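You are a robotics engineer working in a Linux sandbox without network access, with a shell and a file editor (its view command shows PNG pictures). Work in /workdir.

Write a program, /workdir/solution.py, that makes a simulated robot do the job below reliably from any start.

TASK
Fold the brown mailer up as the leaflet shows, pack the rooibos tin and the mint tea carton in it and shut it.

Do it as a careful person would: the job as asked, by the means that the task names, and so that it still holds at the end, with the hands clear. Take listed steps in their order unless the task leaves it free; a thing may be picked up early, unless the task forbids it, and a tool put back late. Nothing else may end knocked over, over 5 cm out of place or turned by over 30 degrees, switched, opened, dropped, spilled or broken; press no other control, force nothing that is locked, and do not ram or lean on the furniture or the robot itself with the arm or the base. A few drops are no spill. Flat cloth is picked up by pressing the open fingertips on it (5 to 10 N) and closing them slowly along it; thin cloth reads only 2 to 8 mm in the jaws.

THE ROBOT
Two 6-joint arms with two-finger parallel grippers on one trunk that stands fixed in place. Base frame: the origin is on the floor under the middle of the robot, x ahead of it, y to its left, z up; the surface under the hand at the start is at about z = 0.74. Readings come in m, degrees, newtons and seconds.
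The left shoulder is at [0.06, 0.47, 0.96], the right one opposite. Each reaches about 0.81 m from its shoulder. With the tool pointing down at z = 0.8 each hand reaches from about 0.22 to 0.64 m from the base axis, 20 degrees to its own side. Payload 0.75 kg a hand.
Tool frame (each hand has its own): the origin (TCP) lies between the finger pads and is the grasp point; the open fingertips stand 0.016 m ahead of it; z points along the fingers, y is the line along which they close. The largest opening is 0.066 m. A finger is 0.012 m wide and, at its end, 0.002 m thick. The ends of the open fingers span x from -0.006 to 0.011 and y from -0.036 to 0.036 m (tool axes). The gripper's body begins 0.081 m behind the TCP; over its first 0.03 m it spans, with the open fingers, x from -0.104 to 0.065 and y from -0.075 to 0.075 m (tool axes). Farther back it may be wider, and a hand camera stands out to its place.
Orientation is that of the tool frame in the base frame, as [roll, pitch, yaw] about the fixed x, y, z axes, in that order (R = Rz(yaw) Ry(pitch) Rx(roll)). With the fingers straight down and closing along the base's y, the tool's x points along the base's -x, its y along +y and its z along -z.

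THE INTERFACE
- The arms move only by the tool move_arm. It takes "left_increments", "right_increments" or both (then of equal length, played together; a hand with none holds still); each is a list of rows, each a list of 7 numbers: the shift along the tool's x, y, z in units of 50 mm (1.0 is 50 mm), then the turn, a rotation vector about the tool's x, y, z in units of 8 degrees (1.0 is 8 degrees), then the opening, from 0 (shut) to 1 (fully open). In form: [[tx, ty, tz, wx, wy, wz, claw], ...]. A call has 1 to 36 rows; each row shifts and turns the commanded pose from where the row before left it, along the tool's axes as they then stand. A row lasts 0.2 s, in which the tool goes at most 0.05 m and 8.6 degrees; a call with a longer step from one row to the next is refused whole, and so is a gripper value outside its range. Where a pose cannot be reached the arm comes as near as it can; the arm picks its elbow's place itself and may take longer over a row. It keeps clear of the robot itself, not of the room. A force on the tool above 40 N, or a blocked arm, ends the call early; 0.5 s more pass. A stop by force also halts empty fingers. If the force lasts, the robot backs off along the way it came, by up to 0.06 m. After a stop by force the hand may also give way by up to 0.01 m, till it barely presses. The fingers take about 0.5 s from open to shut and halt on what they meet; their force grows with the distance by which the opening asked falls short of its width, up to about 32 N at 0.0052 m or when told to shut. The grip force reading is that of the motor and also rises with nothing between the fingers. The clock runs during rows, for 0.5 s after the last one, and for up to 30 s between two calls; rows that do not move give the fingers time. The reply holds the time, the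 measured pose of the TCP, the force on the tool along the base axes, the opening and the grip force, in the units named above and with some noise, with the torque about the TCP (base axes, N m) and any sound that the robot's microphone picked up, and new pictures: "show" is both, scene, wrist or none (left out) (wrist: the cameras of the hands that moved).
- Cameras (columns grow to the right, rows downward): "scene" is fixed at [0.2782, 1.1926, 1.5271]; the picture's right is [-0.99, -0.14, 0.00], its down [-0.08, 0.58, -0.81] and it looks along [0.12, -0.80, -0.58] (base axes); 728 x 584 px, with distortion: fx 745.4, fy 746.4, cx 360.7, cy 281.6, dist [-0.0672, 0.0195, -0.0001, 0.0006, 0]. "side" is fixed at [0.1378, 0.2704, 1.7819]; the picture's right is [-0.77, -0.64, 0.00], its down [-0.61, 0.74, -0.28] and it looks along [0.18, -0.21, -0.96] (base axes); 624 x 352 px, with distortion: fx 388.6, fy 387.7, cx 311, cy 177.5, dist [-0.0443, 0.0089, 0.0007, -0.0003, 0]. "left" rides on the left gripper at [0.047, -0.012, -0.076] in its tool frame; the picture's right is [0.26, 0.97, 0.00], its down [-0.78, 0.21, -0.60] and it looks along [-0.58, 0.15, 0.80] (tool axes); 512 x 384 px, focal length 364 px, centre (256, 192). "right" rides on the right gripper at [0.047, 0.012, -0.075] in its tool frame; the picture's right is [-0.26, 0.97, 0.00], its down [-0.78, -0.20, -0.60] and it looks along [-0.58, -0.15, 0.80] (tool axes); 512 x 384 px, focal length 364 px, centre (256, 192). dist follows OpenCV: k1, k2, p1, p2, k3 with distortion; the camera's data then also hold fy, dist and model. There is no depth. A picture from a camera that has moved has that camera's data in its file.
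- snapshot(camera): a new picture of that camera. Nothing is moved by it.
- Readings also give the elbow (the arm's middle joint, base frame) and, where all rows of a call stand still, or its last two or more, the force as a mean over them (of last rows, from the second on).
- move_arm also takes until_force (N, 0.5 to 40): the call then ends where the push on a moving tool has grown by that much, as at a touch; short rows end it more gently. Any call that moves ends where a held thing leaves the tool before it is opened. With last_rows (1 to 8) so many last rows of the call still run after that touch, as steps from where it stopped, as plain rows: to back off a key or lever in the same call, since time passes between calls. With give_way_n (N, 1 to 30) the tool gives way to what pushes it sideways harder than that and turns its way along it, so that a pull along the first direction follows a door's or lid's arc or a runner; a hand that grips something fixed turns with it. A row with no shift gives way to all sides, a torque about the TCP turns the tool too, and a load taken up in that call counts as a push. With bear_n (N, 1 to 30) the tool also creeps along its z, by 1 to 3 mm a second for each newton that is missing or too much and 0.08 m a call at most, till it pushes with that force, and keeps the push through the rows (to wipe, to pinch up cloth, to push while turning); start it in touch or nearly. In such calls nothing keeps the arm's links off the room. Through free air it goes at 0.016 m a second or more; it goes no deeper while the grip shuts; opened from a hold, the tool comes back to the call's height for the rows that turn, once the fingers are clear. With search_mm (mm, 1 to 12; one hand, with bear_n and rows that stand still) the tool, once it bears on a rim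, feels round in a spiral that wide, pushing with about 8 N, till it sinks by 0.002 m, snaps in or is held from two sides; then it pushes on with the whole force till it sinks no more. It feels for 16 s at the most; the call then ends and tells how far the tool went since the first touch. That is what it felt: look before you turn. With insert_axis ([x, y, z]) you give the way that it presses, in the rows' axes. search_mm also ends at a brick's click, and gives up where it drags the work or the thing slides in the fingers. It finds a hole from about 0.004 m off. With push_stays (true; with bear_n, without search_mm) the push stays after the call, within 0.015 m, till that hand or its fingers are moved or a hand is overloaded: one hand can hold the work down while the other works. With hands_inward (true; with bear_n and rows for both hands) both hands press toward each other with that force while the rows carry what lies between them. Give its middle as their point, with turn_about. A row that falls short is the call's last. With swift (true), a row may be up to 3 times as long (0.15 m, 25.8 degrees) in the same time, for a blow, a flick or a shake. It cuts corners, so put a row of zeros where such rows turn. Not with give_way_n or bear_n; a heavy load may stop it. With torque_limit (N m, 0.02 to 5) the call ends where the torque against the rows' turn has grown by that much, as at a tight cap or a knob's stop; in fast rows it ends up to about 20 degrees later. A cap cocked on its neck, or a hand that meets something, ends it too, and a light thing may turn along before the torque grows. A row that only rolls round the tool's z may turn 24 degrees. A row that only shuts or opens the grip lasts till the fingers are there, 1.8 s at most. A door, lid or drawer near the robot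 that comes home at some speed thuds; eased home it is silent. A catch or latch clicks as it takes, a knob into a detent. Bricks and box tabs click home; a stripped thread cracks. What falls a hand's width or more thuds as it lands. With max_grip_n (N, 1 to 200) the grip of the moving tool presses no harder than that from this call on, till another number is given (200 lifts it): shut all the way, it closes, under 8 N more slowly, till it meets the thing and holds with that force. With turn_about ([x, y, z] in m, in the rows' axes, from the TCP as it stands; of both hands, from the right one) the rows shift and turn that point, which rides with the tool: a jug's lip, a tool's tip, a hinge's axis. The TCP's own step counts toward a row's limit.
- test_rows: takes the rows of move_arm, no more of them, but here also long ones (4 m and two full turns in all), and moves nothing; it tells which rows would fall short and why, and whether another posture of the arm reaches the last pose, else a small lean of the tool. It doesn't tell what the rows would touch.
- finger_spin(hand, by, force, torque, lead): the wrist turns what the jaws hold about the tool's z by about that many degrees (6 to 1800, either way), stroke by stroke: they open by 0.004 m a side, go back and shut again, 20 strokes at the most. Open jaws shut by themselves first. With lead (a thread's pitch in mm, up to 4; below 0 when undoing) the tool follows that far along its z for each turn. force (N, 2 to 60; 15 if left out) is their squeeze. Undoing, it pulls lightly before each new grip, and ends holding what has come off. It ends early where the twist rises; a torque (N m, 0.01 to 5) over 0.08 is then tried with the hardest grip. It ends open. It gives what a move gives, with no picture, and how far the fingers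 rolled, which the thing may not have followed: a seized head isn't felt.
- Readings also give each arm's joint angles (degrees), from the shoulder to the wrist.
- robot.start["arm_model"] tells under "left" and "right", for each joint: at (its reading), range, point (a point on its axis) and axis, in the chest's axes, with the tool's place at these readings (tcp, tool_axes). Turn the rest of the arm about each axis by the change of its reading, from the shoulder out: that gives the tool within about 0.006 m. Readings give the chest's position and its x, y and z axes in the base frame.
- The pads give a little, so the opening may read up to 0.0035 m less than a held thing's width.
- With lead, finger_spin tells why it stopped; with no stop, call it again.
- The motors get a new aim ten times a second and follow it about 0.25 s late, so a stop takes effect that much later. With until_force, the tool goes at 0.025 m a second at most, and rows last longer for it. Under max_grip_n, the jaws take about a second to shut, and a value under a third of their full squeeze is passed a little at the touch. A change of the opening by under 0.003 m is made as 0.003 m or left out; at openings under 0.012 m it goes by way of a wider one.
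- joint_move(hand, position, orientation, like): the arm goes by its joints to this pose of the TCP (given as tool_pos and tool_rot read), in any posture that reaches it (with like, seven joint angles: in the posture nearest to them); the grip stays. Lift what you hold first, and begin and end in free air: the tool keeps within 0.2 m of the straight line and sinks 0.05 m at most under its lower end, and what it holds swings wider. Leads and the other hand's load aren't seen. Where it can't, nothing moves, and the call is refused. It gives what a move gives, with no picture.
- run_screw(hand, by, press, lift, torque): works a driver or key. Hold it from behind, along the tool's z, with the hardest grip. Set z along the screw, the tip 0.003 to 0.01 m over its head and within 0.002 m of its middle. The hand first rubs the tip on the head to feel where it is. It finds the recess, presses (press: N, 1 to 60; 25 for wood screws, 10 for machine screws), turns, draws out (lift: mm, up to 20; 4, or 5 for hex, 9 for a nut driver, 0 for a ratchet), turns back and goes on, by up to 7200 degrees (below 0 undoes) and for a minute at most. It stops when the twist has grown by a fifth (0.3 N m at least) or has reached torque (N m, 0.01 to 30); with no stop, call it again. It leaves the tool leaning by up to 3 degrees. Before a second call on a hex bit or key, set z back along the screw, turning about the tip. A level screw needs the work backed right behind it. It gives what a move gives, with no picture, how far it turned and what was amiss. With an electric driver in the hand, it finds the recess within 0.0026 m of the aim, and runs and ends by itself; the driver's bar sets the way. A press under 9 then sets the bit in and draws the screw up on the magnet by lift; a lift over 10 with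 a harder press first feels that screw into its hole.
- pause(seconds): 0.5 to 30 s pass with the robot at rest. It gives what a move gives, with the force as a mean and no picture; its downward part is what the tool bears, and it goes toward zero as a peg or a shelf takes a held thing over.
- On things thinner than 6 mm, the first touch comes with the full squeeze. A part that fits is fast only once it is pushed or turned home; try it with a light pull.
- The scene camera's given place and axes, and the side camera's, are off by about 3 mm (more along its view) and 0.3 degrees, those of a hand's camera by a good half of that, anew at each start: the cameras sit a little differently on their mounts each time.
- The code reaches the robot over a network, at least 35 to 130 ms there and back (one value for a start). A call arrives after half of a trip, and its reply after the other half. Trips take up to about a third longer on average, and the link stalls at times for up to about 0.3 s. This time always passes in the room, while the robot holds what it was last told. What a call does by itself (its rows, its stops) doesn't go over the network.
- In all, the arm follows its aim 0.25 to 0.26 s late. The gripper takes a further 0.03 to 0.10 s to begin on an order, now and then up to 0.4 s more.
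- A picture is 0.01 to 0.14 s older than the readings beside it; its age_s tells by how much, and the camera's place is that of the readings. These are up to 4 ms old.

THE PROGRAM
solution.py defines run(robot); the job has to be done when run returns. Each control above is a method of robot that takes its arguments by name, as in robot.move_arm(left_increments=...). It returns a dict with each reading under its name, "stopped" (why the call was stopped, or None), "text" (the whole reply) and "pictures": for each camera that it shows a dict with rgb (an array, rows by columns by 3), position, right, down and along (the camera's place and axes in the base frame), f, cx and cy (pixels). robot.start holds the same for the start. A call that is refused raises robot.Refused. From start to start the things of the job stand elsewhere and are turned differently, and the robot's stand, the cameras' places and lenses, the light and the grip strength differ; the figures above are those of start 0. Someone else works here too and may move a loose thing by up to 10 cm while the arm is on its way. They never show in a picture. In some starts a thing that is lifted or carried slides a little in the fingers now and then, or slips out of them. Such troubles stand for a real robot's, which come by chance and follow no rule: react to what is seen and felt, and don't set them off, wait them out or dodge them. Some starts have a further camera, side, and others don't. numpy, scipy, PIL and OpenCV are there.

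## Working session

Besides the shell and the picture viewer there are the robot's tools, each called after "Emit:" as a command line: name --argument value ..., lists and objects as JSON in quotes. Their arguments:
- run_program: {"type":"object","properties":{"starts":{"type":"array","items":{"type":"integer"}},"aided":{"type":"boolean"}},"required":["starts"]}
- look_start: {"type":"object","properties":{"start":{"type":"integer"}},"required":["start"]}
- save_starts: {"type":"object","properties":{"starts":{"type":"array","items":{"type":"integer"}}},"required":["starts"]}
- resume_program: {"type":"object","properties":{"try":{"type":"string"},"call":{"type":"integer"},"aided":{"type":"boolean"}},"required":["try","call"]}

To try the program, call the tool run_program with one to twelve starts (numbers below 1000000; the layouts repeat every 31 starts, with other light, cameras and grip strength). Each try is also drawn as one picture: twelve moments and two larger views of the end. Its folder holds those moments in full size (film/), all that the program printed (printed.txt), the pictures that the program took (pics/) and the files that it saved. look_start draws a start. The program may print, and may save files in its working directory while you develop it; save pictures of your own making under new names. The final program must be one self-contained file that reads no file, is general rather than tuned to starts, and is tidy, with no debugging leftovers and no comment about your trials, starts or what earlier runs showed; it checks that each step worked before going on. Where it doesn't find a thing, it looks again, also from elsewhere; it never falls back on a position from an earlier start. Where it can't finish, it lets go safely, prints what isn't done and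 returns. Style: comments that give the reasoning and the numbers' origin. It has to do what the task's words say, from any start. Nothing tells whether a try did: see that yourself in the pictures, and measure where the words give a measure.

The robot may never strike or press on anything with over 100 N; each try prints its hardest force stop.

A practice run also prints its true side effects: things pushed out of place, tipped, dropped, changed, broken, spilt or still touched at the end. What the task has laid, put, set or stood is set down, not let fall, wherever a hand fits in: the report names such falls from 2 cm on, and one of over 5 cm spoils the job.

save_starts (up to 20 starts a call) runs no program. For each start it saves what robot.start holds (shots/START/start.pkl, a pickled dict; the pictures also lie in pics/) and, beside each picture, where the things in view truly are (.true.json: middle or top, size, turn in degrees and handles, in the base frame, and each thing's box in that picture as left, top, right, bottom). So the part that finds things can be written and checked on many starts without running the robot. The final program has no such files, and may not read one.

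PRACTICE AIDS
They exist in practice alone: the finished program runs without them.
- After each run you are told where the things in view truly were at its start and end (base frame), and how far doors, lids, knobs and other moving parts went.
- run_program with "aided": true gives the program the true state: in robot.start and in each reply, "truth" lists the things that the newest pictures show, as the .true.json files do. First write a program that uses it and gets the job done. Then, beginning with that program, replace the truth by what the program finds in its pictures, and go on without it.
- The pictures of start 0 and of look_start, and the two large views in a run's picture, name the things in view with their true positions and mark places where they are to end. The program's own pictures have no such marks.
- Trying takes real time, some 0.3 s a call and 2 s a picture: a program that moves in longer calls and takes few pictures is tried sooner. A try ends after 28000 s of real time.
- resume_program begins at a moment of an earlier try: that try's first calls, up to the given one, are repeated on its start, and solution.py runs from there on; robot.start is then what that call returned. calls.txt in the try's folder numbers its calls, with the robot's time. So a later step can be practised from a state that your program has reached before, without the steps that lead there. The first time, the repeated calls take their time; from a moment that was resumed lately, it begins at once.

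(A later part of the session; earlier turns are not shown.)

```bash
cd /workdir && cat src/6_fold.py
```

```text
# ---------------------------------------------------------------------------------------------------
# Folding the tray
#
# A crease springs back to about 0.6 of the angle that it was held at, so a wall has to be bent to nearly
# 150 degrees to stand upright. A crease is also stiff beside the mailer's weight (2.2 N m a radian for
# each metre of its length), so one hand holds the floor down while the other one folds.
# ---------------------------------------------------------------------------------------------------

# Where the mailer's middle lies ahead of the robot: flat, it just fits between the table's edge and the
# leaflet; the front wall and its ears need room for a hand between them and the robot; the lid is shut
# with a hand behind the back wall, which has to be in reach.
FLAT_X, FRONT_X, EARS_X, TRAY_X = 0.31, 0.45, 0.405, 0.37
WALL_STIFFNESS = 0.42  # N m a radian


def on_floor(x, y, R):
    return at([x, y, THICK], R, TIP)


HOLD = on_floor(-0.012, 0.02, tilt(0, 0, 180))


def placed(bot, x):
    T = bot.world.mailer()
    return abs(T[0, 3] - x) < 0.008 and abs(T[1, 3]) < 0.012 and gap(T, on_table(x, 0))[1] < 3.5


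def sliding_grip(hand, goal):
    """Where the hand presses to slide the mailer, and the poses that then take the mailer to the goal.

    On the flat blank it tries the outer wall and then the back ear, since the blank may lie far aside or
    with a corner at the robot's plate. Once a wall is up it goes farther out, clear of the ears.
    """
    flat = hand.angle('back') < 10
    way = sided(hand.side, inv(hand.world.mailer()) @ goal)
    way = between(np.eye(4), way, 1 + min(0.25, 0.015 / np.linalg.norm(way[:3, 3])))  # the fingers creep on the card
    for x, y in ((0, 0.13), (0.02, 0.2), (0.085, 0.12), (0.15, 0.07)) if flat else ((0, 0.2), (0.015, 0.2)):
        T = on_floor(x, y, tilt(-90, 15 if flat else 8, -90))
        try:
            if hand.bot.clearance([hand.plan().swing(shifted(T, z=0.07), OPEN).line(T, way @ T)], alone=True) > 0.012:
                return T, way
        except Trouble:
            pass
    raise Trouble(f'the {hand.side} hand cannot get at the mailer')


def slide(bot, x):
    """Press on both side flaps and slide the mailer until it lies square, x ahead of the robot."""
    goal = on_table(x, 0)
    clear_table(bot)
    for _ in range(6):
        if placed(bot, x):
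            return
        before = bot.world.mailer()
        bot.run(*(hand.plan().swing(shifted(sliding_grip(hand, goal)[0], z=0.07), OPEN).stay(2) for hand in bot.hands))
        bot.look()
        if gap(before, bot.world.mailer())[0] > 0.02:
            continue
        grips = [sliding_grip(hand, goal) for hand in bot.hands]
        bot.run(*(hand.plan().press(T, 9) for hand, (T, _) in zip(bot.hands, grips)))
        n, plans = int(max(gap(T, way @ T)[0] for T, way in grips) / 0.012) + 1, []
        for hand, (T, way) in zip(bot.hands, grips):
            # Card drags on the table with 0.4 of the force that presses it.
            push = 9 * (0.4 * unit((way @ T - T)[:3, 3]) - Z)
            path = [between(np.eye(4), way, (k + 1) / n) @ T for k in range(n)]
            plans.append(hand.plan().line(*path, push=push).relax().by(z=0.03))
        bot.run(*plans)
        bot.world.expect_mailer(goal, 0.005)
        bot.watch()
    raise Trouble('the mailer does not slide into place')


def come(hand, T, opening):
    """From the side to just over a place on the mailer's floor, passing over the walls."""
    return hand.plan().swing(shifted(T, y=0.1, z=0.1), opening).line(shifted(T, z=0.085), shifted(T, z=0.03))


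def leave(hand):
    return hand.plan().relax().by(z=0.075).by(y=0.1, z=0.025).retire()


def hold(hand, T, force):
    """Press with both open fingertips. If only one bears, the torque shows it, and the hand is rolled level."""
    hand.plan().press(T, force).run()
    for _ in range(2):
        torque = hand.measured[:3, 0] @ hand.moment
        if abs(torque) < 0.4:
            break
        plan = hand.plan()
        plan.line(plan.end @ pose(TIP, turn(X, sign(hand.side) * torque / 0.8)) @ pose(-TIP)).stay(1).run()


def pry_pose(x, y, z, finger):
    """The outer finger's inner face at a point. The hand leans so that its other finger clears the card."""
    return at([x, y, z], tilt(-90, 8, 90 - 90 * finger), pad(finger))


def pry(hand, x, y, finger, radius, top):
    """Lift the cut edge at (x, y) of a flap that lies flat, so that it stays up by some 15 mm.

    No finger fits under flat card. But a finger that is pushed against the edge with 7 N grips it by
    friction and takes it up along its arc. The hand first slides in on the table to feel for the edge.
    """
    plan = hand.plan().line(pry_pose(x, y + 0.006, 0.006, finger), opening=OPEN, push=NO_FORCE, step=0.006)
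    plan.line(pry_pose(x, y + 0.006, 0, finger), push=-4 * Z, step=0.006).stay(1)
    plan.line(pry_pose(x, y - 0.004, 0, finger), push=-4 * Z - 7 * Y, step=0.003).stay(2).run()
    T = pry_pose(x, apply(hand.now, pad(finger))[1] - 0.001, 0, finger)
    plan = hand.plan().line(T, push=-Z - 7 * Y)
    for angle in (1, 4, *range(9, top + 1, 6)):
        c, s = cs(angle)
        plan.line(shifted(T, y=radius * (c - 1), z=radius * s), push=-7 * (c * Y + s * Z) + 1.5 * (c * Z - s * Y))
    plan.stay(10).by(y=0.012, push=NO_FORCE).by(y=0.023).run()


def lid_grip(angle, opening, y=0.079, slant=25, pitch=0, height=0.084, off=0.0):
    """From the side, the lower finger behind the lid's corner just above the back wall.

    slant turns the hand in the lid's plane, and pitch turns it out of that plane, away from the table.
    """
    M = panel('lid', back=angle)
    up, out, normal = M[:3, :3].T
    (cg, sg), (cp, sp) = cs(slant), cs(pitch)
    R = frame(-cp * (cg * out + sg * up) - sp * normal, y=cp * normal - sp * out)
    return at(apply(M, [WALL + height, y, -THICK / 2 - off]), R, pad(-1, opening))


def check_grip(hand, least, most, what):
    if not least < hand.width < most:
        raise Trouble(f'the {hand.side} hand has not got hold of {what} (opening {hand.width * 1e3:.1f} mm)')


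def grasp_lid(hand):
    """Take the standing lid by its faces. The lower finger keeps its place while the jaws close."""
    angle = hand.angle('back')
    T = lid_grip(angle, 0.04, off=0.012)
    plan = hand.plan().swing(backed(T, 0.08), 0.04).line(T, step=0.015)
    for opening in (0.03, 0.02, 0.012):
        plan.line(lid_grip(angle, opening, off=opening / 2 - 0.006), opening=opening)
    plan.line(lid_grip(angle, THICK), opening=0).stay(2).run()
    check_grip(hand, 0.0008, 0.006, 'the lid')


# The finger's way under the lid as the back wall rises: angle, opening, y, slant, pitch, height.
UNDER_LID = np.array([(0, 0.066, 0.102, 0, 35, 0.086), (15, 0.066, 0.087, 15, 33, 0.084),
                      (30, 0.05, 0.08, 22, 24, 0.084), (45, 0.03, 0.079, 25, 14, 0.084),
                      (60, 0.016, 0.079, 25, 6, 0.084), (80, 0.014, 0.079, 25, 0, 0.084)])


def lift_wing(hand):
    """Pry up a wing of the flat lid: it opens a way under the lid's corner."""
    T = on_floor(0.17, 0.03, tilt(-90, 12, 90))
    hand.bot.run(hand.plan().swing(pry_pose(0.186, WING_EDGE + 0.005, 0.03, 1), OPEN),
                 hand.other.plan().swing(shifted(T, z=0.05), 0))
    hand.other.plan().press(T, 20).run()
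    pry(hand, 0.186, WING_EDGE, 1, WING_EDGE - WING, 52)
    hand.bot.run(hand.plan().by(-0.04, 0.04, 0.05), hand.other.plan().relax().by(-0.02, 0.02, 0.06))


def lift_back(hand):
    """Go under the lid's corner, raise the back wall with it, and shut the jaws on it."""
    way = lambda angle: [np.interp(angle, UNDER_LID[:, 0], column) for column in UNDER_LID.T]
    first = max(hand.angle('back') - 8, 0)
    if first:
        T = lid_grip(*way(first))
        plan = hand.plan().swing(shifted(T, y=0.07, z=0.04), OPEN).line(shifted(T, y=0.06, z=0.01)).line(T, step=0.008)
    else:
        T = lid_grip(0, OPEN, 0.165, 0, 35, 0.095, -0.008)
        plan = hand.plan().swing(shifted(T, -0.02, 0.03, 0.08), OPEN).line(T, step=0.015)
        plan.line(lid_grip(0, OPEN, 0.125, 0, 35, 0.09, -0.005), lid_grip(0, OPEN, 0.102, 0, 35, 0.086, -0.005), step=0.008)
    for angle in np.arange(first + 3, 82, 3):
        push = panel('back', back=angle)[:3, 2] * np.interp(angle, [0, 20, 40, 80], [0, 1.8, 1.8, 3.5])
        plan.line(lid_grip(*way(angle)), opening=way(angle)[1], push=push, step=0.008)
    plan.line(lid_grip(84, 0.014), push=back_force(84) * X).line(lid_grip(84, THICK), opening=0).stay(2).run()
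    check_grip(hand, 0.0008, 0.006, 'the lid')


def back_force(angle):
    """The force on the lid that bends the back wall. Past upright, a push down the wall is added that
    makes the whole force vertical, so that the mailer needs no other hold and does not slide."""
    c, s = cs(angle)
    across = WALL_STIFFNESS * np.radians(0.45 * angle) / 0.084
    return across * np.array([-s, 0, c]) - min(12, across * s / max(-c, 1e-3)) * np.array([c, 0, s])


def back_wall(hand):
    bot, holder = hand.bot, hand.other
    slide(bot, FLAT_X)
    if hand.angle('back') < 12 and hand.angle('wing') < 18:
        lift_wing(hand)
        bot.watch({hand.hinge('wing'): 28})
        if hand.angle('wing') < 18:
            raise Trouble('the wing has not come up')
    T = on_floor(-0.01, 0, tilt(0, 0, 180))
    come(holder, T, OPEN).press(T, 20).run()
    if hand.angle('back') < 60:
        lift_back(hand)
    else:
        grasp_lid(hand)
    grip = lambda a: lid_grip(a, THICK, slant=np.interp(a, [110, 146], [25, 28]),
                              pitch=np.interp(a, [110, 130, 146], [0, -8, -18]))
    hand.plan().line(grip(86), push=back_force(86)).run()
    holder.plan().relax().by(z=0.03).by(-0.01, 0.22, 0.05).retire().run()
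    plan = hand.plan()
    for angle in (*range(90, 131, 5), 134, 138, 142, 145, 147):
        plan.line(grip(angle), push=back_force(angle))
    plan.stay(90)  # the crease yields for some 15 s
    for angle in range(140, 89, -10):
        plan.line(grip(angle), push=back_force(angle) * max(0.3, (angle - 88) / 58))
    plan.relax().stay(2, 0.04).back(0.08).run()


def shelf(angle):
    """The lower open finger under the front wall, 48 mm from its crease."""
    R = turn(X, -np.interp(angle, [40, 100], [0, 20])) @ tilt(0, np.interp(angle, [20, 100], [54, 50]), 90)
    return at(apply(panel('front', front=angle), [-WALL - 0.048, 0.07, -THICK / 2]), R, pad(-np.sign(R[0, 1])))


def before_front(hand, angle):
    T = shifted(shelf(angle), x=-0.026)
    return hand.plan().swing(shifted(T, 0.01, 0.03, 0.06), OPEN).line(T)


def push_front(hand, angles, wait):
    """Push the front wall over through the angles, wait, let it spring back and take the hand away."""
    def force(angle):
        c, s = cs(angle)
        across = WALL_STIFFNESS * np.radians(max(0.45 * angle, 15)) / 0.048
        return across * (np.array([s, 0, c]) + np.interp(angle, [70, 125], [0, 0.35]) * np.array([c, 0, -s]))

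    plan, holding, rest = hand.plan(), hand.other.plan(), 0.6 * angles[-1]
    for angle in angles:
        plan.line(shelf(angle), push=force(angle))
        # Past upright the push itself bears down on the mailer, and the hold can ease off.
        holding.line(holding.end, push=-np.interp(angle, [115, 135], [20, 13]) * Z)
        holding.stay(len(plan.steps) - len(holding.steps))
    plan.stay(wait)
    for share in (0.8, 0.6, 0.4, 0.2, 0, -0.2):
        angle = rest + share * (angles[-1] - rest)
        plan.line(shelf(angle), push=force(angle) * max(share, 0))
    hand.bot.run(plan.by(x=-0.015, z=0.02).by(y=0.04, z=0.06), holding)
    leave(hand.other).run()


def lift_front(hand):
    """The front wall is too stiff to pry. So the other hand tips the whole mailer back by its lid, which
    lifts the front edge by 25 mm, and sets that edge down on a finger."""
    bot, holder = hand.bot, hand.other
    slide(bot, FRONT_X)
    before_front(hand, 6).run()
    grasp_lid(holder)
    holder.plan().line(*(lid_grip(a, THICK) for a in np.linspace(hand.angle('back'), 63, 6)[1:])).stay(1).run()
    hand.plan().line(shelf(6), step=0.008).run()
    holder.plan().line(*(lid_grip(a, THICK) for a in (66, 69, 72, 76, 80))).stay(2, 0.04).back(0.09).retire().run()
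    T = on_floor(-0.008, 0.042, tilt(0, 4, 180))
    come(holder, T, OPEN).press(T, 20).run()
    push_front(hand, range(14, 79, 8), 5)


def front_wall(hand):
    bot, holder = hand.bot, hand.other
    slide(bot, FRONT_X)
    # The hold is as far back as it can be, since the wall comes over to within 10 mm of the middle.
    T, first = on_floor(0.0355, 0.042, tilt(0, 18.5, 180)), max(hand.angle('front') - 16, 8)
    come(holder, T, OPEN).press(T, 20).run()
    before_front(hand, first).line(shelf(first), step=0.008).run()
    push_front(hand, [*np.arange(first, 125, 8), 130, 135, 139, 143], 90)


def pinch(plan, place, inside):
    """Squeeze a flap flat against its wall for 3 s, which leaves it at about 98 degrees, and let go.

    place(inside, opening) is the pose with the pushing finger so far inside the wall (both in mm).
    """
    for t in np.linspace(1, 0, 8)[1:]:
        plan.line(place(inside * t, 50 * t), opening=0.05 * t)
    plan.stay(15).run()
    return plan.hand.plan().line(place(36, 60), opening=0.06, step=0.002)


# The way of the finger that sweeps an ear in, and the hand's slope: out from the ear's crease, inside the
# wall, height (mm), degrees. It starts low and far out; else the wall tips and the ear jams on the side flap.
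EAR_SWEEP = [(43, -3, 15, 40), (41, 13, 16, 40), (32, 27, 19, 37), (18, 37, 28, 30), (2, 40, 36, 24), (-14, 38, 37, 23)]


def fold_ear(hand, wall):
    """One finger sweeps the ear round while the other passes behind the wall; then they pinch both."""
    def place(out, inside, z, slope, opening=50):
        lean = z / np.tan(np.radians(np.interp(out, [18, 41], [89, hand.angle(wall)])))
        x = WALL + (lean - inside + opening / 2) / 1e3
        return at([x if wall == 'back' else -x, EAR + out / 1e3, z / 1e3],
                  tilt(-90, 90 - (slope if wall == 'back' else 40), -90), TIP)

    # Overbending the wall has bent the ear back; the finger comes in 22 degrees behind it.
    c, s = cs(min(hand.angle(wall + ' ear'), -10) - 22)
    entry, (out, inside, z, slope) = place(48 * c, 48 * s, 15, 40), EAR_SWEEP[-1]
    plan = hand.plan().swing(shifted(entry, y=0.051, z=0.035), 0.05).line(shifted(entry, y=0.031, z=0.005), entry, step=0.015)
    plan.line(*(place(*p) for p in EAR_SWEEP), step=0.006)
    plan = pinch(plan, lambda inside, opening: place(out, inside, z, slope, opening), inside)
    plan.line(place(10, 36, z, slope, 60), place(70, 36, z + 10, slope + 8, 60), step=0.015).run()


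def ears(hand):
    slide(hand.bot, EARS_X)
    come(hand.other, HOLD, OPEN).run()
    hold(hand.other, HOLD, 24)
    for wall in ('front', 'back'):
        if hand.angle(wall + ' ear') < 80:
            fold_ear(hand, wall)
    hand.bot.run(hand.plan().retire(), leave(hand.other))


# Shut fingertips under the side flap's free edge: angle of the outer wall, and of the inner wall to it.
UNDER_SIDE = np.array([(0, 20, -100), (15, 33, -100), (30, 43, -105)])
# Then they push it up and over: the same two angles, distance from the free edge (mm), the hand's lean.
RAISE_SIDE = np.array([(30, 43, 20, 52), (48, 47, 28, 60), (68, 47, 37, 70), (88, 47, 45, 78), (91, 70, 48, 80)])
# The fingers' sides press the ridge down on the ears' edges, which bends the upper of its two creases; left
# to itself, the lower one would take all the bend. Place (mm) and force (N), each inward and down.
RIDGE = [(83, 71.5, 3, 6), (82, 71, 6, 10), (80, 70, 7, 13)]
# The open jaws come over the side, and one finger rolls the inner wall in: its y and z (mm), the hand's
# lean and pitch, the opening (mm).
CAGE = np.array([(134, 98, 28, 14, 66), (90, 92, 26, 16, 66), (70, 78, 24, 21, 66), (64, 64, 20, 27, 66),
                 (58, 61, 17, 31, 46), (57, 46, 15, 35, 46), (69, 35, 10, 38, 32)])
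# The angles of the outer wall, its top and the inner wall: as they spring back after the ridge has been
# creased, as they do after a roll that has not caught, and with the tabs in their slots.
STOOD, ROLLED, CAUGHT = (53, 42, 19), (55, 45, 65), (90, 78, 101)


def under_side(outer, bend, yaw):
    c, s = cs(max(outer + bend, 65))
    edge = apply(panel('inner', outer=outer, top=bend / 3, inner=bend * 2 / 3), [-0.005, INNER_EDGE, 0])
    R = turn(X, -45) @ tilt(0, 0, yaw)
    return at(edge + 0.0052 * np.array([0, s, -c]) - 0.017 * np.array([0, c, s]), R, TIP)


def raise_side(outer, bend, distance, lean):
    R, (c, s) = tilt(-90, lean, -90), cs(max(outer + bend, 110 - lean))
    edge = apply(panel('inner', outer=outer, top=bend / 4, inner=bend * 3 / 4), [-0.01, INNER_EDGE, 0])
    normal = np.array([0, s, -c])
    off = THICK / 2 + TIP_HALF_WIDTH * abs(normal @ R[:, 0])
    return at(edge - distance / 1e3 * np.array([0, c, s]) + off * normal, R, TIP)


def cage(y, z, lean, pitch, opening):
    R = turn(X, -lean) @ tilt(0, pitch, 180 + np.interp(z, [78, 98], [0, 22]))
    return at([0.03, y / 1e3, z / 1e3], R, pad(1, opening / 1e3))


def side_angles(hand, *angles):
    return dict(zip(map(hand.hinge, ('outer', 'top', 'inner')), angles))


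def side_lift(hand):
    """The height of the side flap's free edge."""
    return apply(hand.world.panels()[hand.hinge('inner')], [0, sign(hand.side) * INNER_EDGE, 0])[2] - TABLE


def stand_side(hand):
    """Pry the side flap up, stand the outer wall against the ears and crease the ridge over them."""
    for _ in range(3):
        if side_lift(hand) > 0.012:
            break
        hand.plan().swing(pry_pose(-0.012, INNER_EDGE + 0.005, 0.03, -1), OPEN).run()
        pry(hand, -0.012, INNER_EDGE, -1, INNER_EDGE - TOP, 57)
        hand.bot.look(side_angles(hand, 0, 2, 14), cameras=[hand.side])
    if side_lift(hand) < 0.012:
        raise Trouble('the side flap has not come up')
    T = under_side(*UNDER_SIDE[0])
    plan = hand.plan().swing(shifted(T, y=0.04, z=0.05), 0)
    plan.line(shifted(T, y=0.025, z=0.004), shifted(T, y=0.008), T, step=0.008)
    plan.line(*(under_side(*blend(UNDER_SIDE, t)) for t in quarters(0, 2)), step=0.008)
    for t in quarters(0, 4):
        plan.line(raise_side(*blend(RAISE_SIDE, t)), opening=0.062 if t > 1 else 0, step=0.008)
    for y, z, inward, down in RIDGE:
        plan.line(at([-0.01, y / 1e3, z / 1e3], tilt(-90, 80, -90), TIP + TIP_HALF_WIDTH * X),
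                  push=-inward * Y - down * Z).stay(6)
    plan.stay(15).relax().by(y=0.01, z=0.02, step=0.012).by(y=0.04, z=0.015, step=0.012).by(y=0.045, step=0.012)
    plan.retire().stay(2).run()
    hand.bot.look(side_angles(hand, *STOOD), cameras=[hand.side, 'scene'])
    if hand.angle('outer') < 35 or hand.angle('top') < 25:
        raise Trouble('the outer wall has not stayed up')


def roll_side(hand):
    """Roll the inner wall down inside the ears and click its two tabs into the floor's slots."""
    T = cage(*CAGE[0])
    plan = hand.plan().swing(shifted(T, y=0.03, z=0.01), OPEN).line(T, step=0.01)
    for t in quarters(0, len(CAGE) - 1):
        key = blend(CAGE, t)
        plan.line(cage(*key), opening=key[4] / 1e3, step=0.008)
    clicks = plan.line(cage(76, 33, 2, 38, 30)).stay(6, 0).run()
    # Rolling the pinch shears the three layers (9 mm). The tabs may stand on the floor and keep them from
    # closing; a roll outward lifts the inner wall and frees them.
    shut = lambda lean: cage(90, 33, lean, 38, 9)
    for lean in range(3, 16, 3):
        clicks += hand.plan().line(shut(lean)).stay(2).run()
        if hand.width < 0.011:
            break
    clicks += hand.plan().line(shut(3), spin=3).line(shut(3), push=-10 * Z).run()
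    check_grip(hand, 0.005, 0.0125, 'the folded side')
    hand.other.plan().relax().by(y=0.005, z=0.02).by(y=0.025, z=0.06).by(y=0.09, z=0.03).run()
    # A roll inward drives the inner wall down, and each of its tabs clicks.
    for lean in range(-3, -22, -3):
        clicks += hand.plan().line(shut(lean)).stay(2).run()
        if clicks >= 2:
            break
    hand.plan().line(shut(lean - 9), spin=3).stay(2).run()
    hand.plan().relax().stay(4, 0.035).back(0.06).by(y=0.06, z=0.035).run()


def side_wall(hand):
    bot = hand.bot
    if max(abs(h.angle('outer')) for h in bot.hands) < 15:
        slide(bot, TRAY_X)
    clear_table(bot)
    T = on_floor(-0.005, 0.042, tilt(-90, 14, 180))
    come(hand.other, T, 0).press(T, 20).run()
    if hand.angle('outer') < 35 or hand.angle('top') < 25:
        stand_side(hand)
    roll_side(hand)


def side_caught(hand):
    """Only the tabs can keep the side rolled up once the hands are off it. From then on it is rigid."""
    caught = hand.angle('outer') > 82 and hand.angle('top') + hand.angle('inner') > 160
    if caught:
        rigid = {**side_angles(hand, *CAUGHT), hand.hinge('front ear'): 90, hand.hinge('back ear'): 90}
        hand.world.expect(rigid, 0.5)
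        hand.bot.locked.update(rigid)
    return caught
```

```bash
cd /workdir && cat src/7_pack.py src/8_job.py; cat dev/hook.py; cat tools/build.py
```

```text
# ---------------------------------------------------------------------------------------------------
# Moving the tin and the carton
# ---------------------------------------------------------------------------------------------------

# The jaws across a thing's width, their ends 5 mm over its underside. The lean keeps the camera off the lid.
GRASP = at([0, 0, 0.005], tilt(0, 12, 180), TIP)
# From here the hand's camera has the whole thing in view.
INSPECT = shifted(GRASP, x=0.03, z=0.09)
HALF_TURN = pose([0, 0, 0], turn(Z, 180))
# Each thing goes on its own side of the tray, with room for a finger between them.
PACKED = pose([0.002, 0.032, THICK])
# Where a hand goes to look for a thing that no camera has seen (base frame).
LOOKOUTS = [pose([x, y, TABLE + 0.2], tilt(0, 0, yaw)) for x, y, yaw in
            ((0.3, 0.3, 0), (0.42, 0.3, 180), (0.3, 0.45, 0), (0.42, 0.45, 180), (0.36, 0.3, 90), (0.36, 0.3, -90))]
# The parts of the table that the mailer or a low part of a hand passes over: x from, x to, greatest |y|.
WORK_AREA = [(0.17, 0.61, 0.17), (0.22, 0.555, 0.255), (0.32, 0.49, 0.29), (0.32, 0.41, 0.37)]


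class Thing:
    """The tin or the carton, the hand that moves it, and where it was last seen (base frame)."""

    def __init__(self, name, bot):
        self.name, self.bot, self.pose, self.hand, self.packed = name, bot, None, None, False
        self.width = GOODS[name][1]

    def sight(self, views, floor=TABLE):
        """The best fit in these views, or None. A hand's camera is nearer and counts for more."""
        fits = [(overlap + 0.2 * (view.name in SIDES), T) for view in views
                for overlap, T in [self.bot.world.find_goods(view, self.name, floor)] if overlap > 0.45]
        return max(fits, key=lambda fit: fit[0])[1] if fits else None

    def follow(self, views):
        """Note it if the fixed camera has a clear view of the thing somewhere else."""
        overlap, T = (0, None) if self.packed or self.pose is None else self.bot.world.find_goods(views[-1], self.name)
        if overlap > 0.7 and gap(T, self.pose)[0] > 0.02:
            self.pose = T

    def seek(self):
        bot = self.bot
        for T in [None] + LOOKOUTS:
            if T is not None:
                bot.run(*(hand.plan().swing(hand.from_base(sided(hand.side, T)), OPEN).stay(2) for hand in bot.hands))
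            self.pose = self.sight(bot.snap([*bot.fixed_cameras, *SIDES]))
            if self.pose is not None:
                return
        raise Unfinished(f'the {self.name} is nowhere to be seen')

    def handle(self, T):
        """The thing's pose as its hand sees it, turned end for end if that is the easier way to take it."""
        hand, ways = self.hand, []
        for way in (hand.from_base(T), hand.from_base(T) @ HALF_TURN):
            try:
                plan = hand.plan().swing(way @ INSPECT, OPEN).line(way @ GRASP)
            except Trouble:
                continue
            room = min(self.room_to_plate(way), self.bot.room_to_card(hand, plan.q, OPEN, standing=True), 0.03)
            clear = self.bot.clear[cells(apply(hand.to_base(way @ GRASP), hand_points(hand.side, OPEN)))].mean()
            ways.append((room + 0.03 * clear + 1e-4 * hand.chain.room(plan.q), way))
        if not ways:
            raise Trouble(f'the {self.name} is out of reach')
        return max(ways, key=lambda way: way[0])[1]

    def room_to_plate(self, T):
        return distance_to_plate(apply(self.hand.to_base(T @ GRASP), hand_points(self.hand.side, OPEN)))

    def draw_out(self):
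        """A thing too near the robot's plate for the jaws is slid 45 mm away, with a fingertip on it."""
        hand = self.hand
        T = at(self.pose[:3, 3] + GOODS_HEIGHT * Z, tilt(180, 15, 0), TIP)
        plan = hand.plan().swing(hand.from_base(shifted(T, z=0.07)), 0).press(hand.from_base(T), 6)
        plan.line(hand.from_base(shifted(T, x=0.045)), step=0.008).relax().by(z=0.07).run()
        self.pose = shifted(self.pose, x=0.045)

    def locate(self):
        """Bring the hand over the thing and look, until the thing is where the hand expects it."""
        hand = self.hand
        for _ in range(5):
            if self.pose is None:
                self.seek()
            T = self.handle(self.pose)
            hand.plan().swing(shifted(T @ INSPECT, z=0.02), OPEN).line(T @ INSPECT).stay(2).run()
            self.pose = self.sight(self.bot.snap([hand.side]))
            if self.pose is not None:
                seen = min((hand.from_base(self.pose) @ half for half in (np.eye(4), HALF_TURN)), key=lambda S: gap(S, T)[1])
                if gap(seen, T)[0] < 0.015 and gap(seen, T)[1] < 20:
                    return seen
        raise Trouble(f'the {self.name} is not seen clearly')

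    def take(self):
        """Grip the thing with 15 N, which does not dent the carton. Returns the pose that it was taken at."""
        hand, T = self.hand, self.locate()
        if self.room_to_plate(T) < 0.01:
            self.draw_out()
            T = self.locate()
        T = T @ GRASP
        hand.plan().line(shifted(T, z=0.035)).line(T, step=0.008).stay(1).run()
        hand.plan().stay(7, 0).run(max_grip_n=15)
        check_grip(hand, self.width - 0.005, self.width + 0.003, 'the ' + self.name)
        return T

    def carry(self, plan):
        self.pose = None
        plan.run(carrying=True)
        check_grip(self.hand, self.width - 0.005, self.width + 0.003, 'the ' + self.name)

    def set_down(self, T):
        hand = self.hand
        self.carry(hand.plan().line(shifted(T, z=0.012), step=0.012).line(T, push=-3 * Z, step=0.004))
        hand.plan().relax().stay(4, self.width + 0.007).run(max_grip_n=200)
        self.pose = hand.to_base(T @ inv(GRASP))
        hand.plan().line(shifted(T, z=0.03)).run()

    def move(self, route, goal):
        """Take the thing along the route to the goal. If that fails with it in the hand, it is put back."""
        hand, origin = self.hand, self.take()
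        try:
            self.carry(route(hand.plan(), origin))
            self.set_down(goal)
        except Trouble:
            if hand.width > self.width - 0.005 and hand.opening == 0:
                hand.plan().relax().line(shifted(hand.plan().end, z=0.1 - hand.now[2, 3])).swing(shifted(origin, z=0.08)).run()
                self.set_down(origin)
            raise


def footprint(T, margin):
    """The map's cells under a thing, and those within the margin of it."""
    local = apply(inv(T), np.dstack([MAP, np.full(MAP.shape[:2], TABLE)]))
    return (abs(local[..., :2]) < np.max(list(GOODS.values()), 0) / 2 + margin).all(2)


def needed_area(bot):
    """The work area, and the blank's way to it while it is flat."""
    area = np.zeros(MAP.shape[:2], np.uint8)
    for first, last, half_width in WORK_AREA:
        area[(MAP[..., 0] > first) & (MAP[..., 0] < last) & (abs(MAP[..., 1]) < half_width)] = 1
    if bot.world.angle('back') < 10:
        for t in np.linspace(0, 1, 20):
            T = between(bot.world.mailer(), on_table(FLAT_X, 0), t)
            for outline in OUTLINES.values():
                paint(area, (apply(T, outline * 1.04)[:, :2] - MAP_CORNER)[:, ::-1] / CELL)
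    return area > 0


def in_the_way(thing):
    return thing.pose is None or (needed_area(thing.bot) & footprint(thing.pose, 0.003)).any()


def clear_table(bot):
    for thing in bot.things:
        if in_the_way(thing):
            park(thing)
            bot.watch()


def park(thing):
    """Put a thing that lies in the way on the nearest bare part of the table that is not needed."""
    bot, hand = thing.bot, thing.hand
    thing.locate()
    if in_the_way(thing):
        free = (bot.bare | footprint(thing.pose, 0.025)) & ~needed_area(bot)
        free = cv2.erode(np.uint8(free), np.ones((21, 13), np.uint8)) > 0  # 105 x 65 mm
        for x, y in sorted(MAP[free][::3], key=lambda p: np.linalg.norm(p - thing.pose[:2, 3])):
            try:
                goal = thing.handle(on_table(x, y)) @ GRASP
            except Trouble:
                continue
            if thing.room_to_plate(goal @ inv(GRASP)) > 0.02:
                break
        else:
            raise Trouble(f'there is no room to put the {thing.name} aside')
        thing.move(lambda plan, T: plan.line(shifted(T, z=0.035)).swing(shifted(goal, z=0.035)), goal)
    hand.plan().line(shifted(hand.plan().end, z=0.13 - hand.now[2, 3])).run()


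# The way down into the tray and out again, under the lid's lean and over the front wall.
INTO_TRAY = [at([x, y, z], tilt(0, lean, 180), TIP) for x, y, z, lean in
             ((-0.03, 0.14, 0.1, 28), (-0.025, 0, 0.085, 28), (-0.015, 0, 0.045, 19))]


def pack(thing):
    hand, T = thing.hand, PACKED @ GRASP
    thing.move(lambda plan, origin: plan.line(shifted(origin, z=0.01), shifted(origin, z=0.095))
               .swing(shifted(T, -0.04, 0.23, 0.095))
               .line(shifted(T, -0.035, 0.1, 0.092), shifted(T, -0.012, 0, 0.092), shifted(T, -0.003, 0, 0.06)), T)
    hand.plan().line(shifted(T, -0.012, 0, 0.09)).stay(2).run()
    thing.pose = thing.sight(thing.bot.snap([hand.side]), TABLE + THICK)
    # It has to lie within 12 mm of its place, which is all the room that there is.
    thing.packed = thing.pose is not None and gap(hand.from_base(thing.pose), PACKED)[0] < 0.012
    hand.plan().line(INTO_TRAY[0]).run()


# ---------------------------------------------------------------------------------------------------
# Closing
# ---------------------------------------------------------------------------------------------------

def hold_by_goods(hand):
    """Hold the tray down with a fingertip on each of the two things in it."""
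    hand.plan().swing(INTO_TRAY[0], OPEN).line(*INTO_TRAY[1:]).run()
    hold(hand, at([-0.014, 0, THICK + GOODS_HEIGHT], tilt(0, 12, 180), TIP), 16)


def leave_goods(hand):
    return hand.plan().relax().line(*INTO_TRAY[::-1]).retire()


def lid_angle(bot):
    """The lid's angle from upright."""
    return bot.world.angle('back') - 90 + bot.world.angle('lid')


def crease_tuck(hand):
    """Take the tuck flap by its faces, from the side, and turn it over to 110 degrees."""
    def grip(angle):
        M = panel('tuck', back=90, lid=lid_angle(hand.bot), tuck=angle)
        return at(apply(M, [TUCK + 0.032, 0.058, 0]), frame(-Y - 0.2 * M[:3, 0], x=M[:3, 0]), TIP)

    first = hand.angle('tuck')
    hold_by_goods(hand.other)
    hand.plan().swing(backed(grip(first), 0.075), 0.05).line(grip(first), step=0.015).stay(4, 0).run()
    check_grip(hand, 0.0008, 0.006, 'the tuck flap')
    plan = hand.plan().line(*map(grip, np.linspace(first, 110, 15)[1:])).stay(12)
    plan.line(*map(grip, (100, 90, 80, 70, 62))).stay(3, 0.03).back(0.125).run()
    leave_goods(hand.other).run()


# The way of the finger that sweeps a wing in: out from the wing's crease and inside the lid (mm).
WING_SWEEP = [(75, -26), (43, -24), (44, 0), (42, 19), (33, 31), (18, 39), (2, 41), (-16, 38)]


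def fold_wing(hand):
    """Like an ear, at the height where the wing is widest."""
    def place(out, inside, opening=50):
        x = WALL - 0.048 * cs(lid_angle(hand.bot))[1] + (opening / 2 - inside) / 1e3
        return at([x, WING + out / 1e3, 0.113], tilt(-90, 78, -90), TIP)

    way, (out, inside) = [place(*p) for p in WING_SWEEP], WING_SWEEP[-1]
    hold_by_goods(hand.other)
    plan = hand.plan().swing(shifted(way[0], y=0.015, z=0.01), 0.05).line(way[1], step=0.015).line(*way[2:], step=0.006)
    plan = pinch(plan, lambda inside, opening: place(out, inside, opening), inside)
    plan.line(place(10, 36, 60), shifted(place(75, 36, 60), z=0.01), step=0.015).run()
    leave_goods(hand.other).run()


def lean_lid(hand):
    """Crease the lid's hinge by pressing straight down on the tuck's crease; that needs no hold."""
    def place(angle, above=0.0):
        M = panel('tuck', back=90, lid=angle, tuck=hand.angle('tuck') + 4)
        return at(apply(M, [TUCK + 0.006, 0, -THICK / 2 - 0.002]) + above * Z, tilt(0, 16, 180), TIP)

    first = lid_angle(hand.bot)
    plan = hand.plan().swing(shifted(place(first, 0.025), y=0.16), OPEN).line(place(first, 0.014))
    plan.line(*map(place, np.linspace(first, 40, 8)), push=-3.5 * Z, step=0.008)
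    plan.line(*map(place, np.linspace(40, 71, 7)), push=-3 * Z, step=0.008).stay(20)
    for angle, force in ((60, 2), (50, 1), (41, 0)):
        plan.line(place(angle), push=-force * Z, step=0.012)
    plan.line(place(38, 0.02), step=0.012).by(y=0.16, z=0.01).run()


# An open finger behind the back wall, which takes the push that curls the tuck under.
BACKSTOP = at([0.064, 0, 0.038], turn(X, -40) @ tilt(0, -15, 0), TIP)
# Angles of the lid and the tuck that bring the tuck's edge down just inside the front wall.
CLOSING = np.array([(42, 62), (43, 80), (45, 96), (49, 108), (54, 113), (61, 113), (68, 111)], float)


def corner_grip(lid, tuck):
    """The jaws astride the tuck's crease, a finger 30 mm down the tuck and one 20 mm down the lid: pose,
    opening, and the force that holds both creases (0.17 N m at 115 degrees, 0.24 N m at 70)."""
    on_lid, on_tuck = (panel(name, back=90, lid=lid, tuck=tuck) for name in ('lid', 'tuck'))
    p, q = apply(on_tuck, [TUCK + 0.03, 0, -THICK / 2]), apply(on_lid, [TUCK - 0.02, 0, -THICK / 2])
    curl, length = max(0.17 * (tuck - 60) / 55 / 0.03, 0), TUCK - LID
    lower = (np.clip(0.24 * (lid - 35) / 35, 0, 0.26) - curl * (0.03 + length * cs(tuck)[0])) / (length - 0.02)
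    R = frame(np.cross(Y, q - p), x=Y) @ turn(Y, -np.interp(lid + tuck, [104, 150], [15, 5]))
    return at((p + q) / 2 + 0.008 * Y, R, TIP), np.linalg.norm(p - q), curl * on_tuck[:3, 2] + lower * on_lid[:3, 2]


def lid_press(angle, lean):
    return at(apply(panel('lid', back=90, lid=angle), [TUCK - 0.02, 0, -THICK / 2]), tilt(0, lean, -90), pad(1, 0.05))


def shut_lid(hand):
    """Curl the tuck under, steer it in behind the front wall, and press the lid home."""
    bot, backer, way = hand.bot, hand.other, CLOSING.copy()
    way[0] = lid_angle(bot), hand.angle('tuck')
    T, opening, _ = corner_grip(*way[0])
    bot.run(hand.plan().swing(shifted(T, y=0.14, z=0.04), opening).line(shifted(T, z=0.04), shifted(T, z=0.012)),
            backer.plan().swing(shifted(BACKSTOP, 0.025, 0.12, 0.03), OPEN))
    bot.run(hand.plan().line(T, step=0.008),
            backer.plan().line(shifted(BACKSTOP, 0.012, 0.01), BACKSTOP, step=0.01))
    correction = np.zeros(3)
    for i in range(len(way) - 1):
        plan, backing = hand.plan(), backer.plan()
        for t in quarters(i, i + 1):
            T, opening, force = corner_grip(*blend(way, t))
            plan.line(shifted(T, *correction), opening=opening, push=0.7 * force)
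            backing.line(BACKSTOP, push=-np.clip(0.7 * force[0], 1, 4) * X)
        bot.run(plan.stay(1), backing)
        # The arm is soft and the creases' force is known only roughly, so what it lags by is added.
        correction = np.clip(correction + 0.7 * (apply(T, TIP) - apply(hand.now, TIP)) * [1, 0, 1], -0.02, 0.02)
    bot.run(hand.plan().line(lid_press(71, 35), lid_press(74, 20), opening=0.05, push=-3 * Z, step=0.006),
            backer.plan().relax())
    plan = hand.plan()
    for angle, lean, force in ((78, 15, 4), (82, 10, 5), (86, 8, 6), (90, 8, 7), (92, 8, 10)):
        plan.line(lid_press(angle, lean), push=-force * Z, step=0.006)
    plan.stay(15).run()
    bot.run(hand.plan().relax().by(z=0.05, step=0.01).retire(),
            backer.plan().line(shifted(BACKSTOP, 0.012, 0.01), shifted(BACKSTOP, 0.025, 0.12, 0.03)).retire())


# ---------------------------------------------------------------------------------------------------
# The job
# ---------------------------------------------------------------------------------------------------

# Poses that turn every joint a good way while the camera stays on the blank: place, azimuth, lean, yaw.
SURVEY = [pose(p, tilt(*turns)) for p, *turns in (
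    ((-0.04, 0.16, 0.2), 0, 0, -20), ((0.02, 0.17, 0.13), 180, 20, -10), ((-0.04, 0.14, 0.09), 0, 0, 10),
    ((0.02, 0.2, 0.1), -90, 20, -20), ((-0.01, 0.21, 0.13), 0, 0, -75), ((0.08, 0.18, 0.13), 0, 0, -125))]


def survey(bot):
    """Find the blank, and calibrate the cameras and the arms on it. Then find the tin and the carton."""
    world = bot.world
    views = [bot.view(name, picture) for name, picture in bot.robot.start['pictures'].items()]
    fixed = [view for view in views if view.name not in SIDES]
    for view in views:
        if view.name in SIDES:
            world.fit_mount(view)
    world.find_blank(fixed)
    world.look(fixed)
    middle, fitted = on_table(0.33, np.clip(world.mailer()[1, 3], -0.04, 0.04)), []
    for i, T in enumerate(SURVEY):
        bot.run(*(hand.plan().swing(hand.from_base(middle @ sided(hand.side, T)), OPEN).stay(2) for hand in bot.hands))
        if i in (0, len(SURVEY) - 1):
            fixed = bot.snap(bot.fixed_cameras)
            views += fixed
            if not world.look(fixed):  # the arms may have hidden it, or it has been moved
                world.find_blank(fixed)
                world.look(fixed)
        for view in bot.snap(SIDES):
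            views.append(view)
            fitted += [view.name] * world.look([view])
    if min(map(fitted.count, SIDES)) < 3:
        raise Trouble('the blank is not seen clearly')
    for view in views:
        bot.bare |= world.plan(view, view.table) > 0.5
        bot.clear |= world.plan(view, view.table | view.card) > 0.5
    for thing in bot.things:
        thing.pose = thing.sight([view for view in views if view.name not in SIDES])
        if thing.pose is None:
            thing.seek()
    for thing, hand in zip(sorted(bot.things, key=lambda thing: -thing.pose[1, 3]), bot.hands):
        thing.hand = hand


def stages(bot):
    """The leaflet's steps: what is to be done, whether it is, how to do it, and the angles to expect after."""
    world, (left, right) = bot.world, bot.hands
    over = lambda angle, *hinges: lambda: min(map(world.angle, hinges)) > angle
    pair = lambda name: [f'{side} {name}' for side in SIDES]
    yield 'find the mailer', lambda: bot.things[0].hand is not None, lambda: survey(bot)
    yield 'raise the back wall', over(78, 'back'), lambda: back_wall(left), {
        'back': 86, 'left wing': 3, **dict.fromkeys(pair('back ear'), -15)}
    yield 'lift the front wall', over(20, 'front'), lambda: lift_front(left), {'front': 42, 'back': 82}
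    yield 'raise the front wall', over(78, 'front'), lambda: front_wall(left), {
        'front': 86, **dict.fromkeys(pair('front ear'), -10)}
    for hand in bot.hands:
        both = [hand.hinge('front ear'), hand.hinge('back ear')]
        yield f'fold the {hand.side} ears in', over(80, *both), lambda: ears(hand), dict.fromkeys(both, 98)
    for hand in (right, left):
        yield (f'roll the {hand.side} wall in', lambda: side_caught(hand), lambda: side_wall(hand),
               *(side_angles(hand, *angles) for angles in (CAUGHT, ROLLED, STOOD)))
    for thing in bot.things:
        yield f'pack the {thing.name}', lambda: thing.packed, lambda: pack(thing)
    yield 'fold the tuck flap', over(45, 'tuck'), lambda: crease_tuck(left), {'tuck': 61}
    for hand in bot.hands:
        wing = hand.hinge('wing')
        yield f'fold the {wing} in', over(88, wing), lambda: fold_wing(hand), {wing: 98}
    yield 'crease the lid', over(32, 'lid'), lambda: lean_lid(left), {'lid': 42, 'tuck': 61}
    yield 'shut the lid', over(82, 'lid', 'tuck'), lambda: shut_lid(left), {'lid': 90, 'tuck': 90}


def attempt(bot, step, outcomes):
    """Do a step and look at what came of it. After any trouble the hands are first taken out."""
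    for act in (step, bot.withdraw, bot.withdraw, bot.withdraw):
        try:
            act()
            return bot.watch(*outcomes)
        except Trouble as trouble:
            print('trouble:', trouble)
    raise Unfinished('the hands do not get clear, or the mailer is not seen')


def run(robot):
    bot = Bot(robot)
    for what, done, step, *outcomes in stages(bot):
        try:
            for _ in range(5):
                if not done():
                    attempt(bot, step, outcomes)
            if not done():
                raise Unfinished('it has not held after five tries')
        except (Trouble, Unfinished) as reason:
            print(f'not done, with all that follows it: {what} ({reason})')
            with suppress(Trouble, Unfinished):
                bot.withdraw()
            return
    print('done: the mailer is folded, packed and shut')


# ===== development hook =====
import sys, pickle, inspect, traceback, time, base64, zlib
DEV=dict(n=0,log=[],last={},what='')
_TRUE={'front wall':'front','back wall':'back','lid':'lid','lid flap':'tuck','tuck flap':'tuck'}
for _s in SIDES: _TRUE.update({f'{_s} front ear':_s+' front ear',f'{_s} back ear':_s+' back ear',f'{_s} lid wing':_s+' wing',f'{_s} outer wall':_s+' outer',f'{_s} wall top':_s+' top',f'{_s} inner wall':_s+' inner'})
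def _short(h): return h.replace('left ','L').replace('right ','R').replace('ront ','').replace('ack ','')
def _tag(): return [f.function for f in inspect.stack(0)[2:9] if f.function not in ('run','_run','attempt','<lambda>','<module>','<genexpr>','<listcomp>','call','_call','_one','snap','_attempt','_look') and not f.function.startswith('_')][:2]
def _truth(r):
    T={t['name']:t for t in r.get('truth',[])}; m=T.get('brown mailer')
    return (None if m is None else (m['centre'][0]*1e3,m['centre'][1]*1e3,m['yaw']+90,m['tilt'])),{_TRUE[k[13:]]:t['now'] for k,t in T.items() if k[13:] in _TRUE and 'now' in t},T
def _changes(r):
    m,A,T=_truth(r); out=''; L=DEV['last']
    for n in GOODS:
        if n in T:
            p=(T[n]['centre'][0]*1e3,T[n]['centre'][1]*1e3,T[n]['centre'][2]*1e3-749,T[n]['yaw'])
            if n not in L or max(abs(np.subtract(p,L[n])))>3: out+=f' {n[:4]}(%.0f %.0f %.0f %.0f)'%p; L[n]=p
    if m and ('m' not in L or max(abs(np.subtract(m,L['m'])))>1.6): out+=' box(%.0f %.0f %.0f)'%m[:3]+(f' TILT{m[3]:.0f}' if m[3]>1 else ''); L['m']=m
    for h,a in A.items():
        if abs(a-L.get(h,0))>2: out+=f' {_short(h)}={a:.0f}'; L[h]=a
    return out
_call0=Bot.call
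def _one(s,control,tag,kw):
    r=_call0(s,control,**kw); DEV['n']+=1
    if control!='snapshot':
        for h in s.hands: h.read(r)
    if control=='snapshot' and kw['camera'] in SIDES:
        p=r['pictures'][kw['camera']]; h=s.hands[SIDES.index(kw['camera'])]; d=(h.measured@MOUNTS[h.side])[:3,3]-p['position']; d=d-DEV.setdefault('b'+h.side,d)
        if abs(d).max()>.0009: print('  crept',(d*1e3).round(1))
    lean=dict(r); lean['pictures']={k:{a:b for a,b in p.items() if a!='rgb'} for k,p in r.get('pictures',{}).items()}
    DEV['log'].append(dict(n=DEV['n'],tag=tag,r=lean,control=control,x=s.world.x.copy(),kw={k:v for k,v in kw.items() if 'incr' not in k})); return r
def _call(s,control,**kw):
    tag='<'.join(_tag()); rows={k:v for k,v in kw.items() if 'incr' in k}; spy=[k for f,k in SPY.items() if f in tag]
    n=len(next(iter(rows.values()))) if rows else 1; k=spy[0] if spy and rows else 36; heard=''
    for i in range(0,n,k):
        r=_one(s,control,tag,{**kw,**{a:v[i:i+k] for a,v in rows.items()},**({'show':'both'} if spy and rows else {})}); heard+=r.get('heard','')+' '; line=''
        for h in s.hands:
            if h.side+'_increments' in rows:
                e=h.now[:3,3]-h.from_base(h.true_pose(h.q))[:3,3]; line+=f' {h.side[0]} '+' '.join('%.0f'%v for v in h.now[:3,3]*1e3)+(' e '+' '.join('%.0f'%v for v in e*1e3) if .003<abs(e).max() and n<36 and i+k>=n else '')+f' w{h.width*1e3:.1f}'
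            F=r.get(h.side+'_contact_force',[0])
            if np.linalg.norm(F)>(22 if spy else 29): line+=f' {h.side[0].upper()}F(%.0f %.0f %.0f)'%tuple(F)
        odd={a:v for a,v in r.items() if not a.startswith(('left_','right_','chest')) and a not in ('clock','text','pictures','truth','stopped','taken','stops so far') and 'allow a turn' not in a}
        c=_changes(r)
        if line or c or odd: print(f"#{DEV['n']} {tag}{line}"+(' |'+c if c else '')+(f' ODD {odd}'[:230] if odd else ''))
        if r.get('stopped'):
            if i: r['stopped']=re.sub(r'row (\d+)',lambda m:f'row {int(m.group(1))+i}',r['stopped'])
            break
    r['heard']=heard; return r
Bot.call=_call
_wlook=World.look
def _look(s,views,hinges=(),rounds=8,guesses=()):
    before=(s.x.copy(),s.P.copy()); t=time.process_time(); ok=_wlook(s,views,hinges,rounds,guesses); m,A={},{}
    for l in DEV['log'][-len(views):]: a,b,_=_truth(l['r']); m=a or m; A.update(b)
    p=s.x[s.MAILER]*[1e3,1e3,57.3]
    if ok and 'survey' in _tag() and s.mismatch(views,s.x)<.03 and len(DEV['log'])<21: pass
    else: print(f"  look {'ok' if ok else 'FAILED'} {'+'.join(v.name[:2] for v in views)} mis {s.mismatch(views,s.x):.2f} {time.process_time()-t:.0f}s box(%.0f %.0f %.0f)"%tuple(p)+(' err(%.0f %.0f %.0f)'%tuple(p-m[:3]) if m else ''),*[f'{_short(h)}={s.angle(h):.0f}'+(f'/{A[h]:.0f}' if h in A else '') for h in HINGES if h in hinges or abs(s.angle(h)-A.get(h,s.angle(h)))>5])
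    if DEV['log']: DEV['log'][-1].setdefault('looks',[]).append(dict(before=before,after=s.x.copy(),hinges=list(hinges),rounds=rounds,guesses=guesses,ok=ok,views=[(v.name,v.q,v.width,v.n) for v in views],tints=dict(DEV['bot'].tints)))
    return ok
World.look=_look
_view0=Bot.view
def _view(s,name,picture): v=_view0(s,name,picture); v.n=DEV['n']; return v
Bot.view=_view
_HAND=('commanded','q','force','way','opening')
def _state(b): return dict(n=DEV['n'],what=DEV['what'],x=b.world.x.copy(),P=b.world.P.copy(),bot={k:v for k,v in b.__dict__.items() if k not in ('robot','world','hands','left','right','views','things')},hands=[{k:getattr(h,k) for k in _HAND} for h in b.hands],things=[{k:(v.side if k=='hand' and v else v) for k,v in t.__dict__.items() if k!='bot'} for t in b.things])
_attempt0=attempt
def attempt(bot,step,expected):
    print(f"== {DEV['what']} from #{DEV['n']} t={max([l['r'].get('clock',0) for l in DEV['log'][-6:]]+[0]):.0f}")
    if DEV['log']: DEV['log'][-1]['state']=zlib.compress(pickle.dumps(_state(bot)))
    _attempt0(bot,step,expected); sys.stdout.flush()
_stages0=stages
def stages(bot):
    DEV['bot']=bot; skip=None
    if STATE:
        S=pickle.loads(zlib.decompress(base64.b64decode(STATE))); DEV['n']=S['n']; skip=S['what']; bot.world.x,bot.world.P=S['x'],S['P']; bot.__dict__.update(S['bot'])
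        for h,d in zip(bot.hands,S['hands']): h.__dict__.update(d)
        for t,d in zip(bot.things,S['things']): t.__dict__.update(d); t.hand=d['hand'] and bot.hands[SIDES.index(d['hand'])]
    for stage in _stages0(bot):
        if skip and stage[0]!=skip: continue
        skip=None; DEV['what']=stage[0]
        if UNTIL and UNTIL in stage[0]:
            if DEV['log']: DEV['log'][-1]['state']=zlib.compress(pickle.dumps(_state(bot)))
            print(f"== stop before {stage[0]} at #{DEV['n']}"); return
        yield stage
_run0=run
def run(robot):
    old=sys.stdout; sys.stdout=open('out.txt','w'); t=time.time()
    if STATE: robot.start.setdefault('arm_model',ARM); robot.start.setdefault('pictures',{})
    try: _run0(robot)
    except Exception as e: print('EXC',repr(e)[:200],[f'{f.name}:{f.lineno}' for f in traceback.extract_tb(e.__traceback__)][1:8])
    finally:
        print('real',time.strftime('%H:%M:%S',time.gmtime(t)),round(time.time()-t)); pickle.dump(DEV['log'],open('log.pkl','wb')); sys.stdout.close(); sys.stdout=old
# build.py [final] [resume=RUN:CALL] [spy=func:rows,...] [until=text] [extra=file]
import sys,glob,pickle,base64
A=dict((a.split('=',1)+[''])[:2] for a in sys.argv[1:])
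src=''.join(open(f).read() for f in sorted(glob.glob('/workdir/src/[1-8]_*.py')))
if 'final' not in A:
    st=arm=None
    if 'resume' in A:
        run,n=A['resume'].split(':'); R=glob.glob(f'/workdir/runs/{run}*')[0]
        st=base64.b64encode([l for l in pickle.load(open(R+'/log.pkl','rb')) if l['n']==int(n)][0]['state']).decode()
        arm=pickle.load(open(f"/workdir/shots/{int(R.split('start')[1].split('_')[0])%31}/start.pkl",'rb'))['arm_model']
    spy={k:int(v) for k,v in (x.split(':') for x in A.get('spy','').split(',') if x)}
    if 'extra' in A: src+='\n'+open(A['extra']).read()
    src+=open('/workdir/dev/hook.py').read()+f"STATE={st!r}\nARM={arm!r}\nSPY={spy!r}\nUNTIL={A.get('until')!r}\n"
compile(src,'solution.py','exec'); open('/workdir/solution.py','w').write(src)
```

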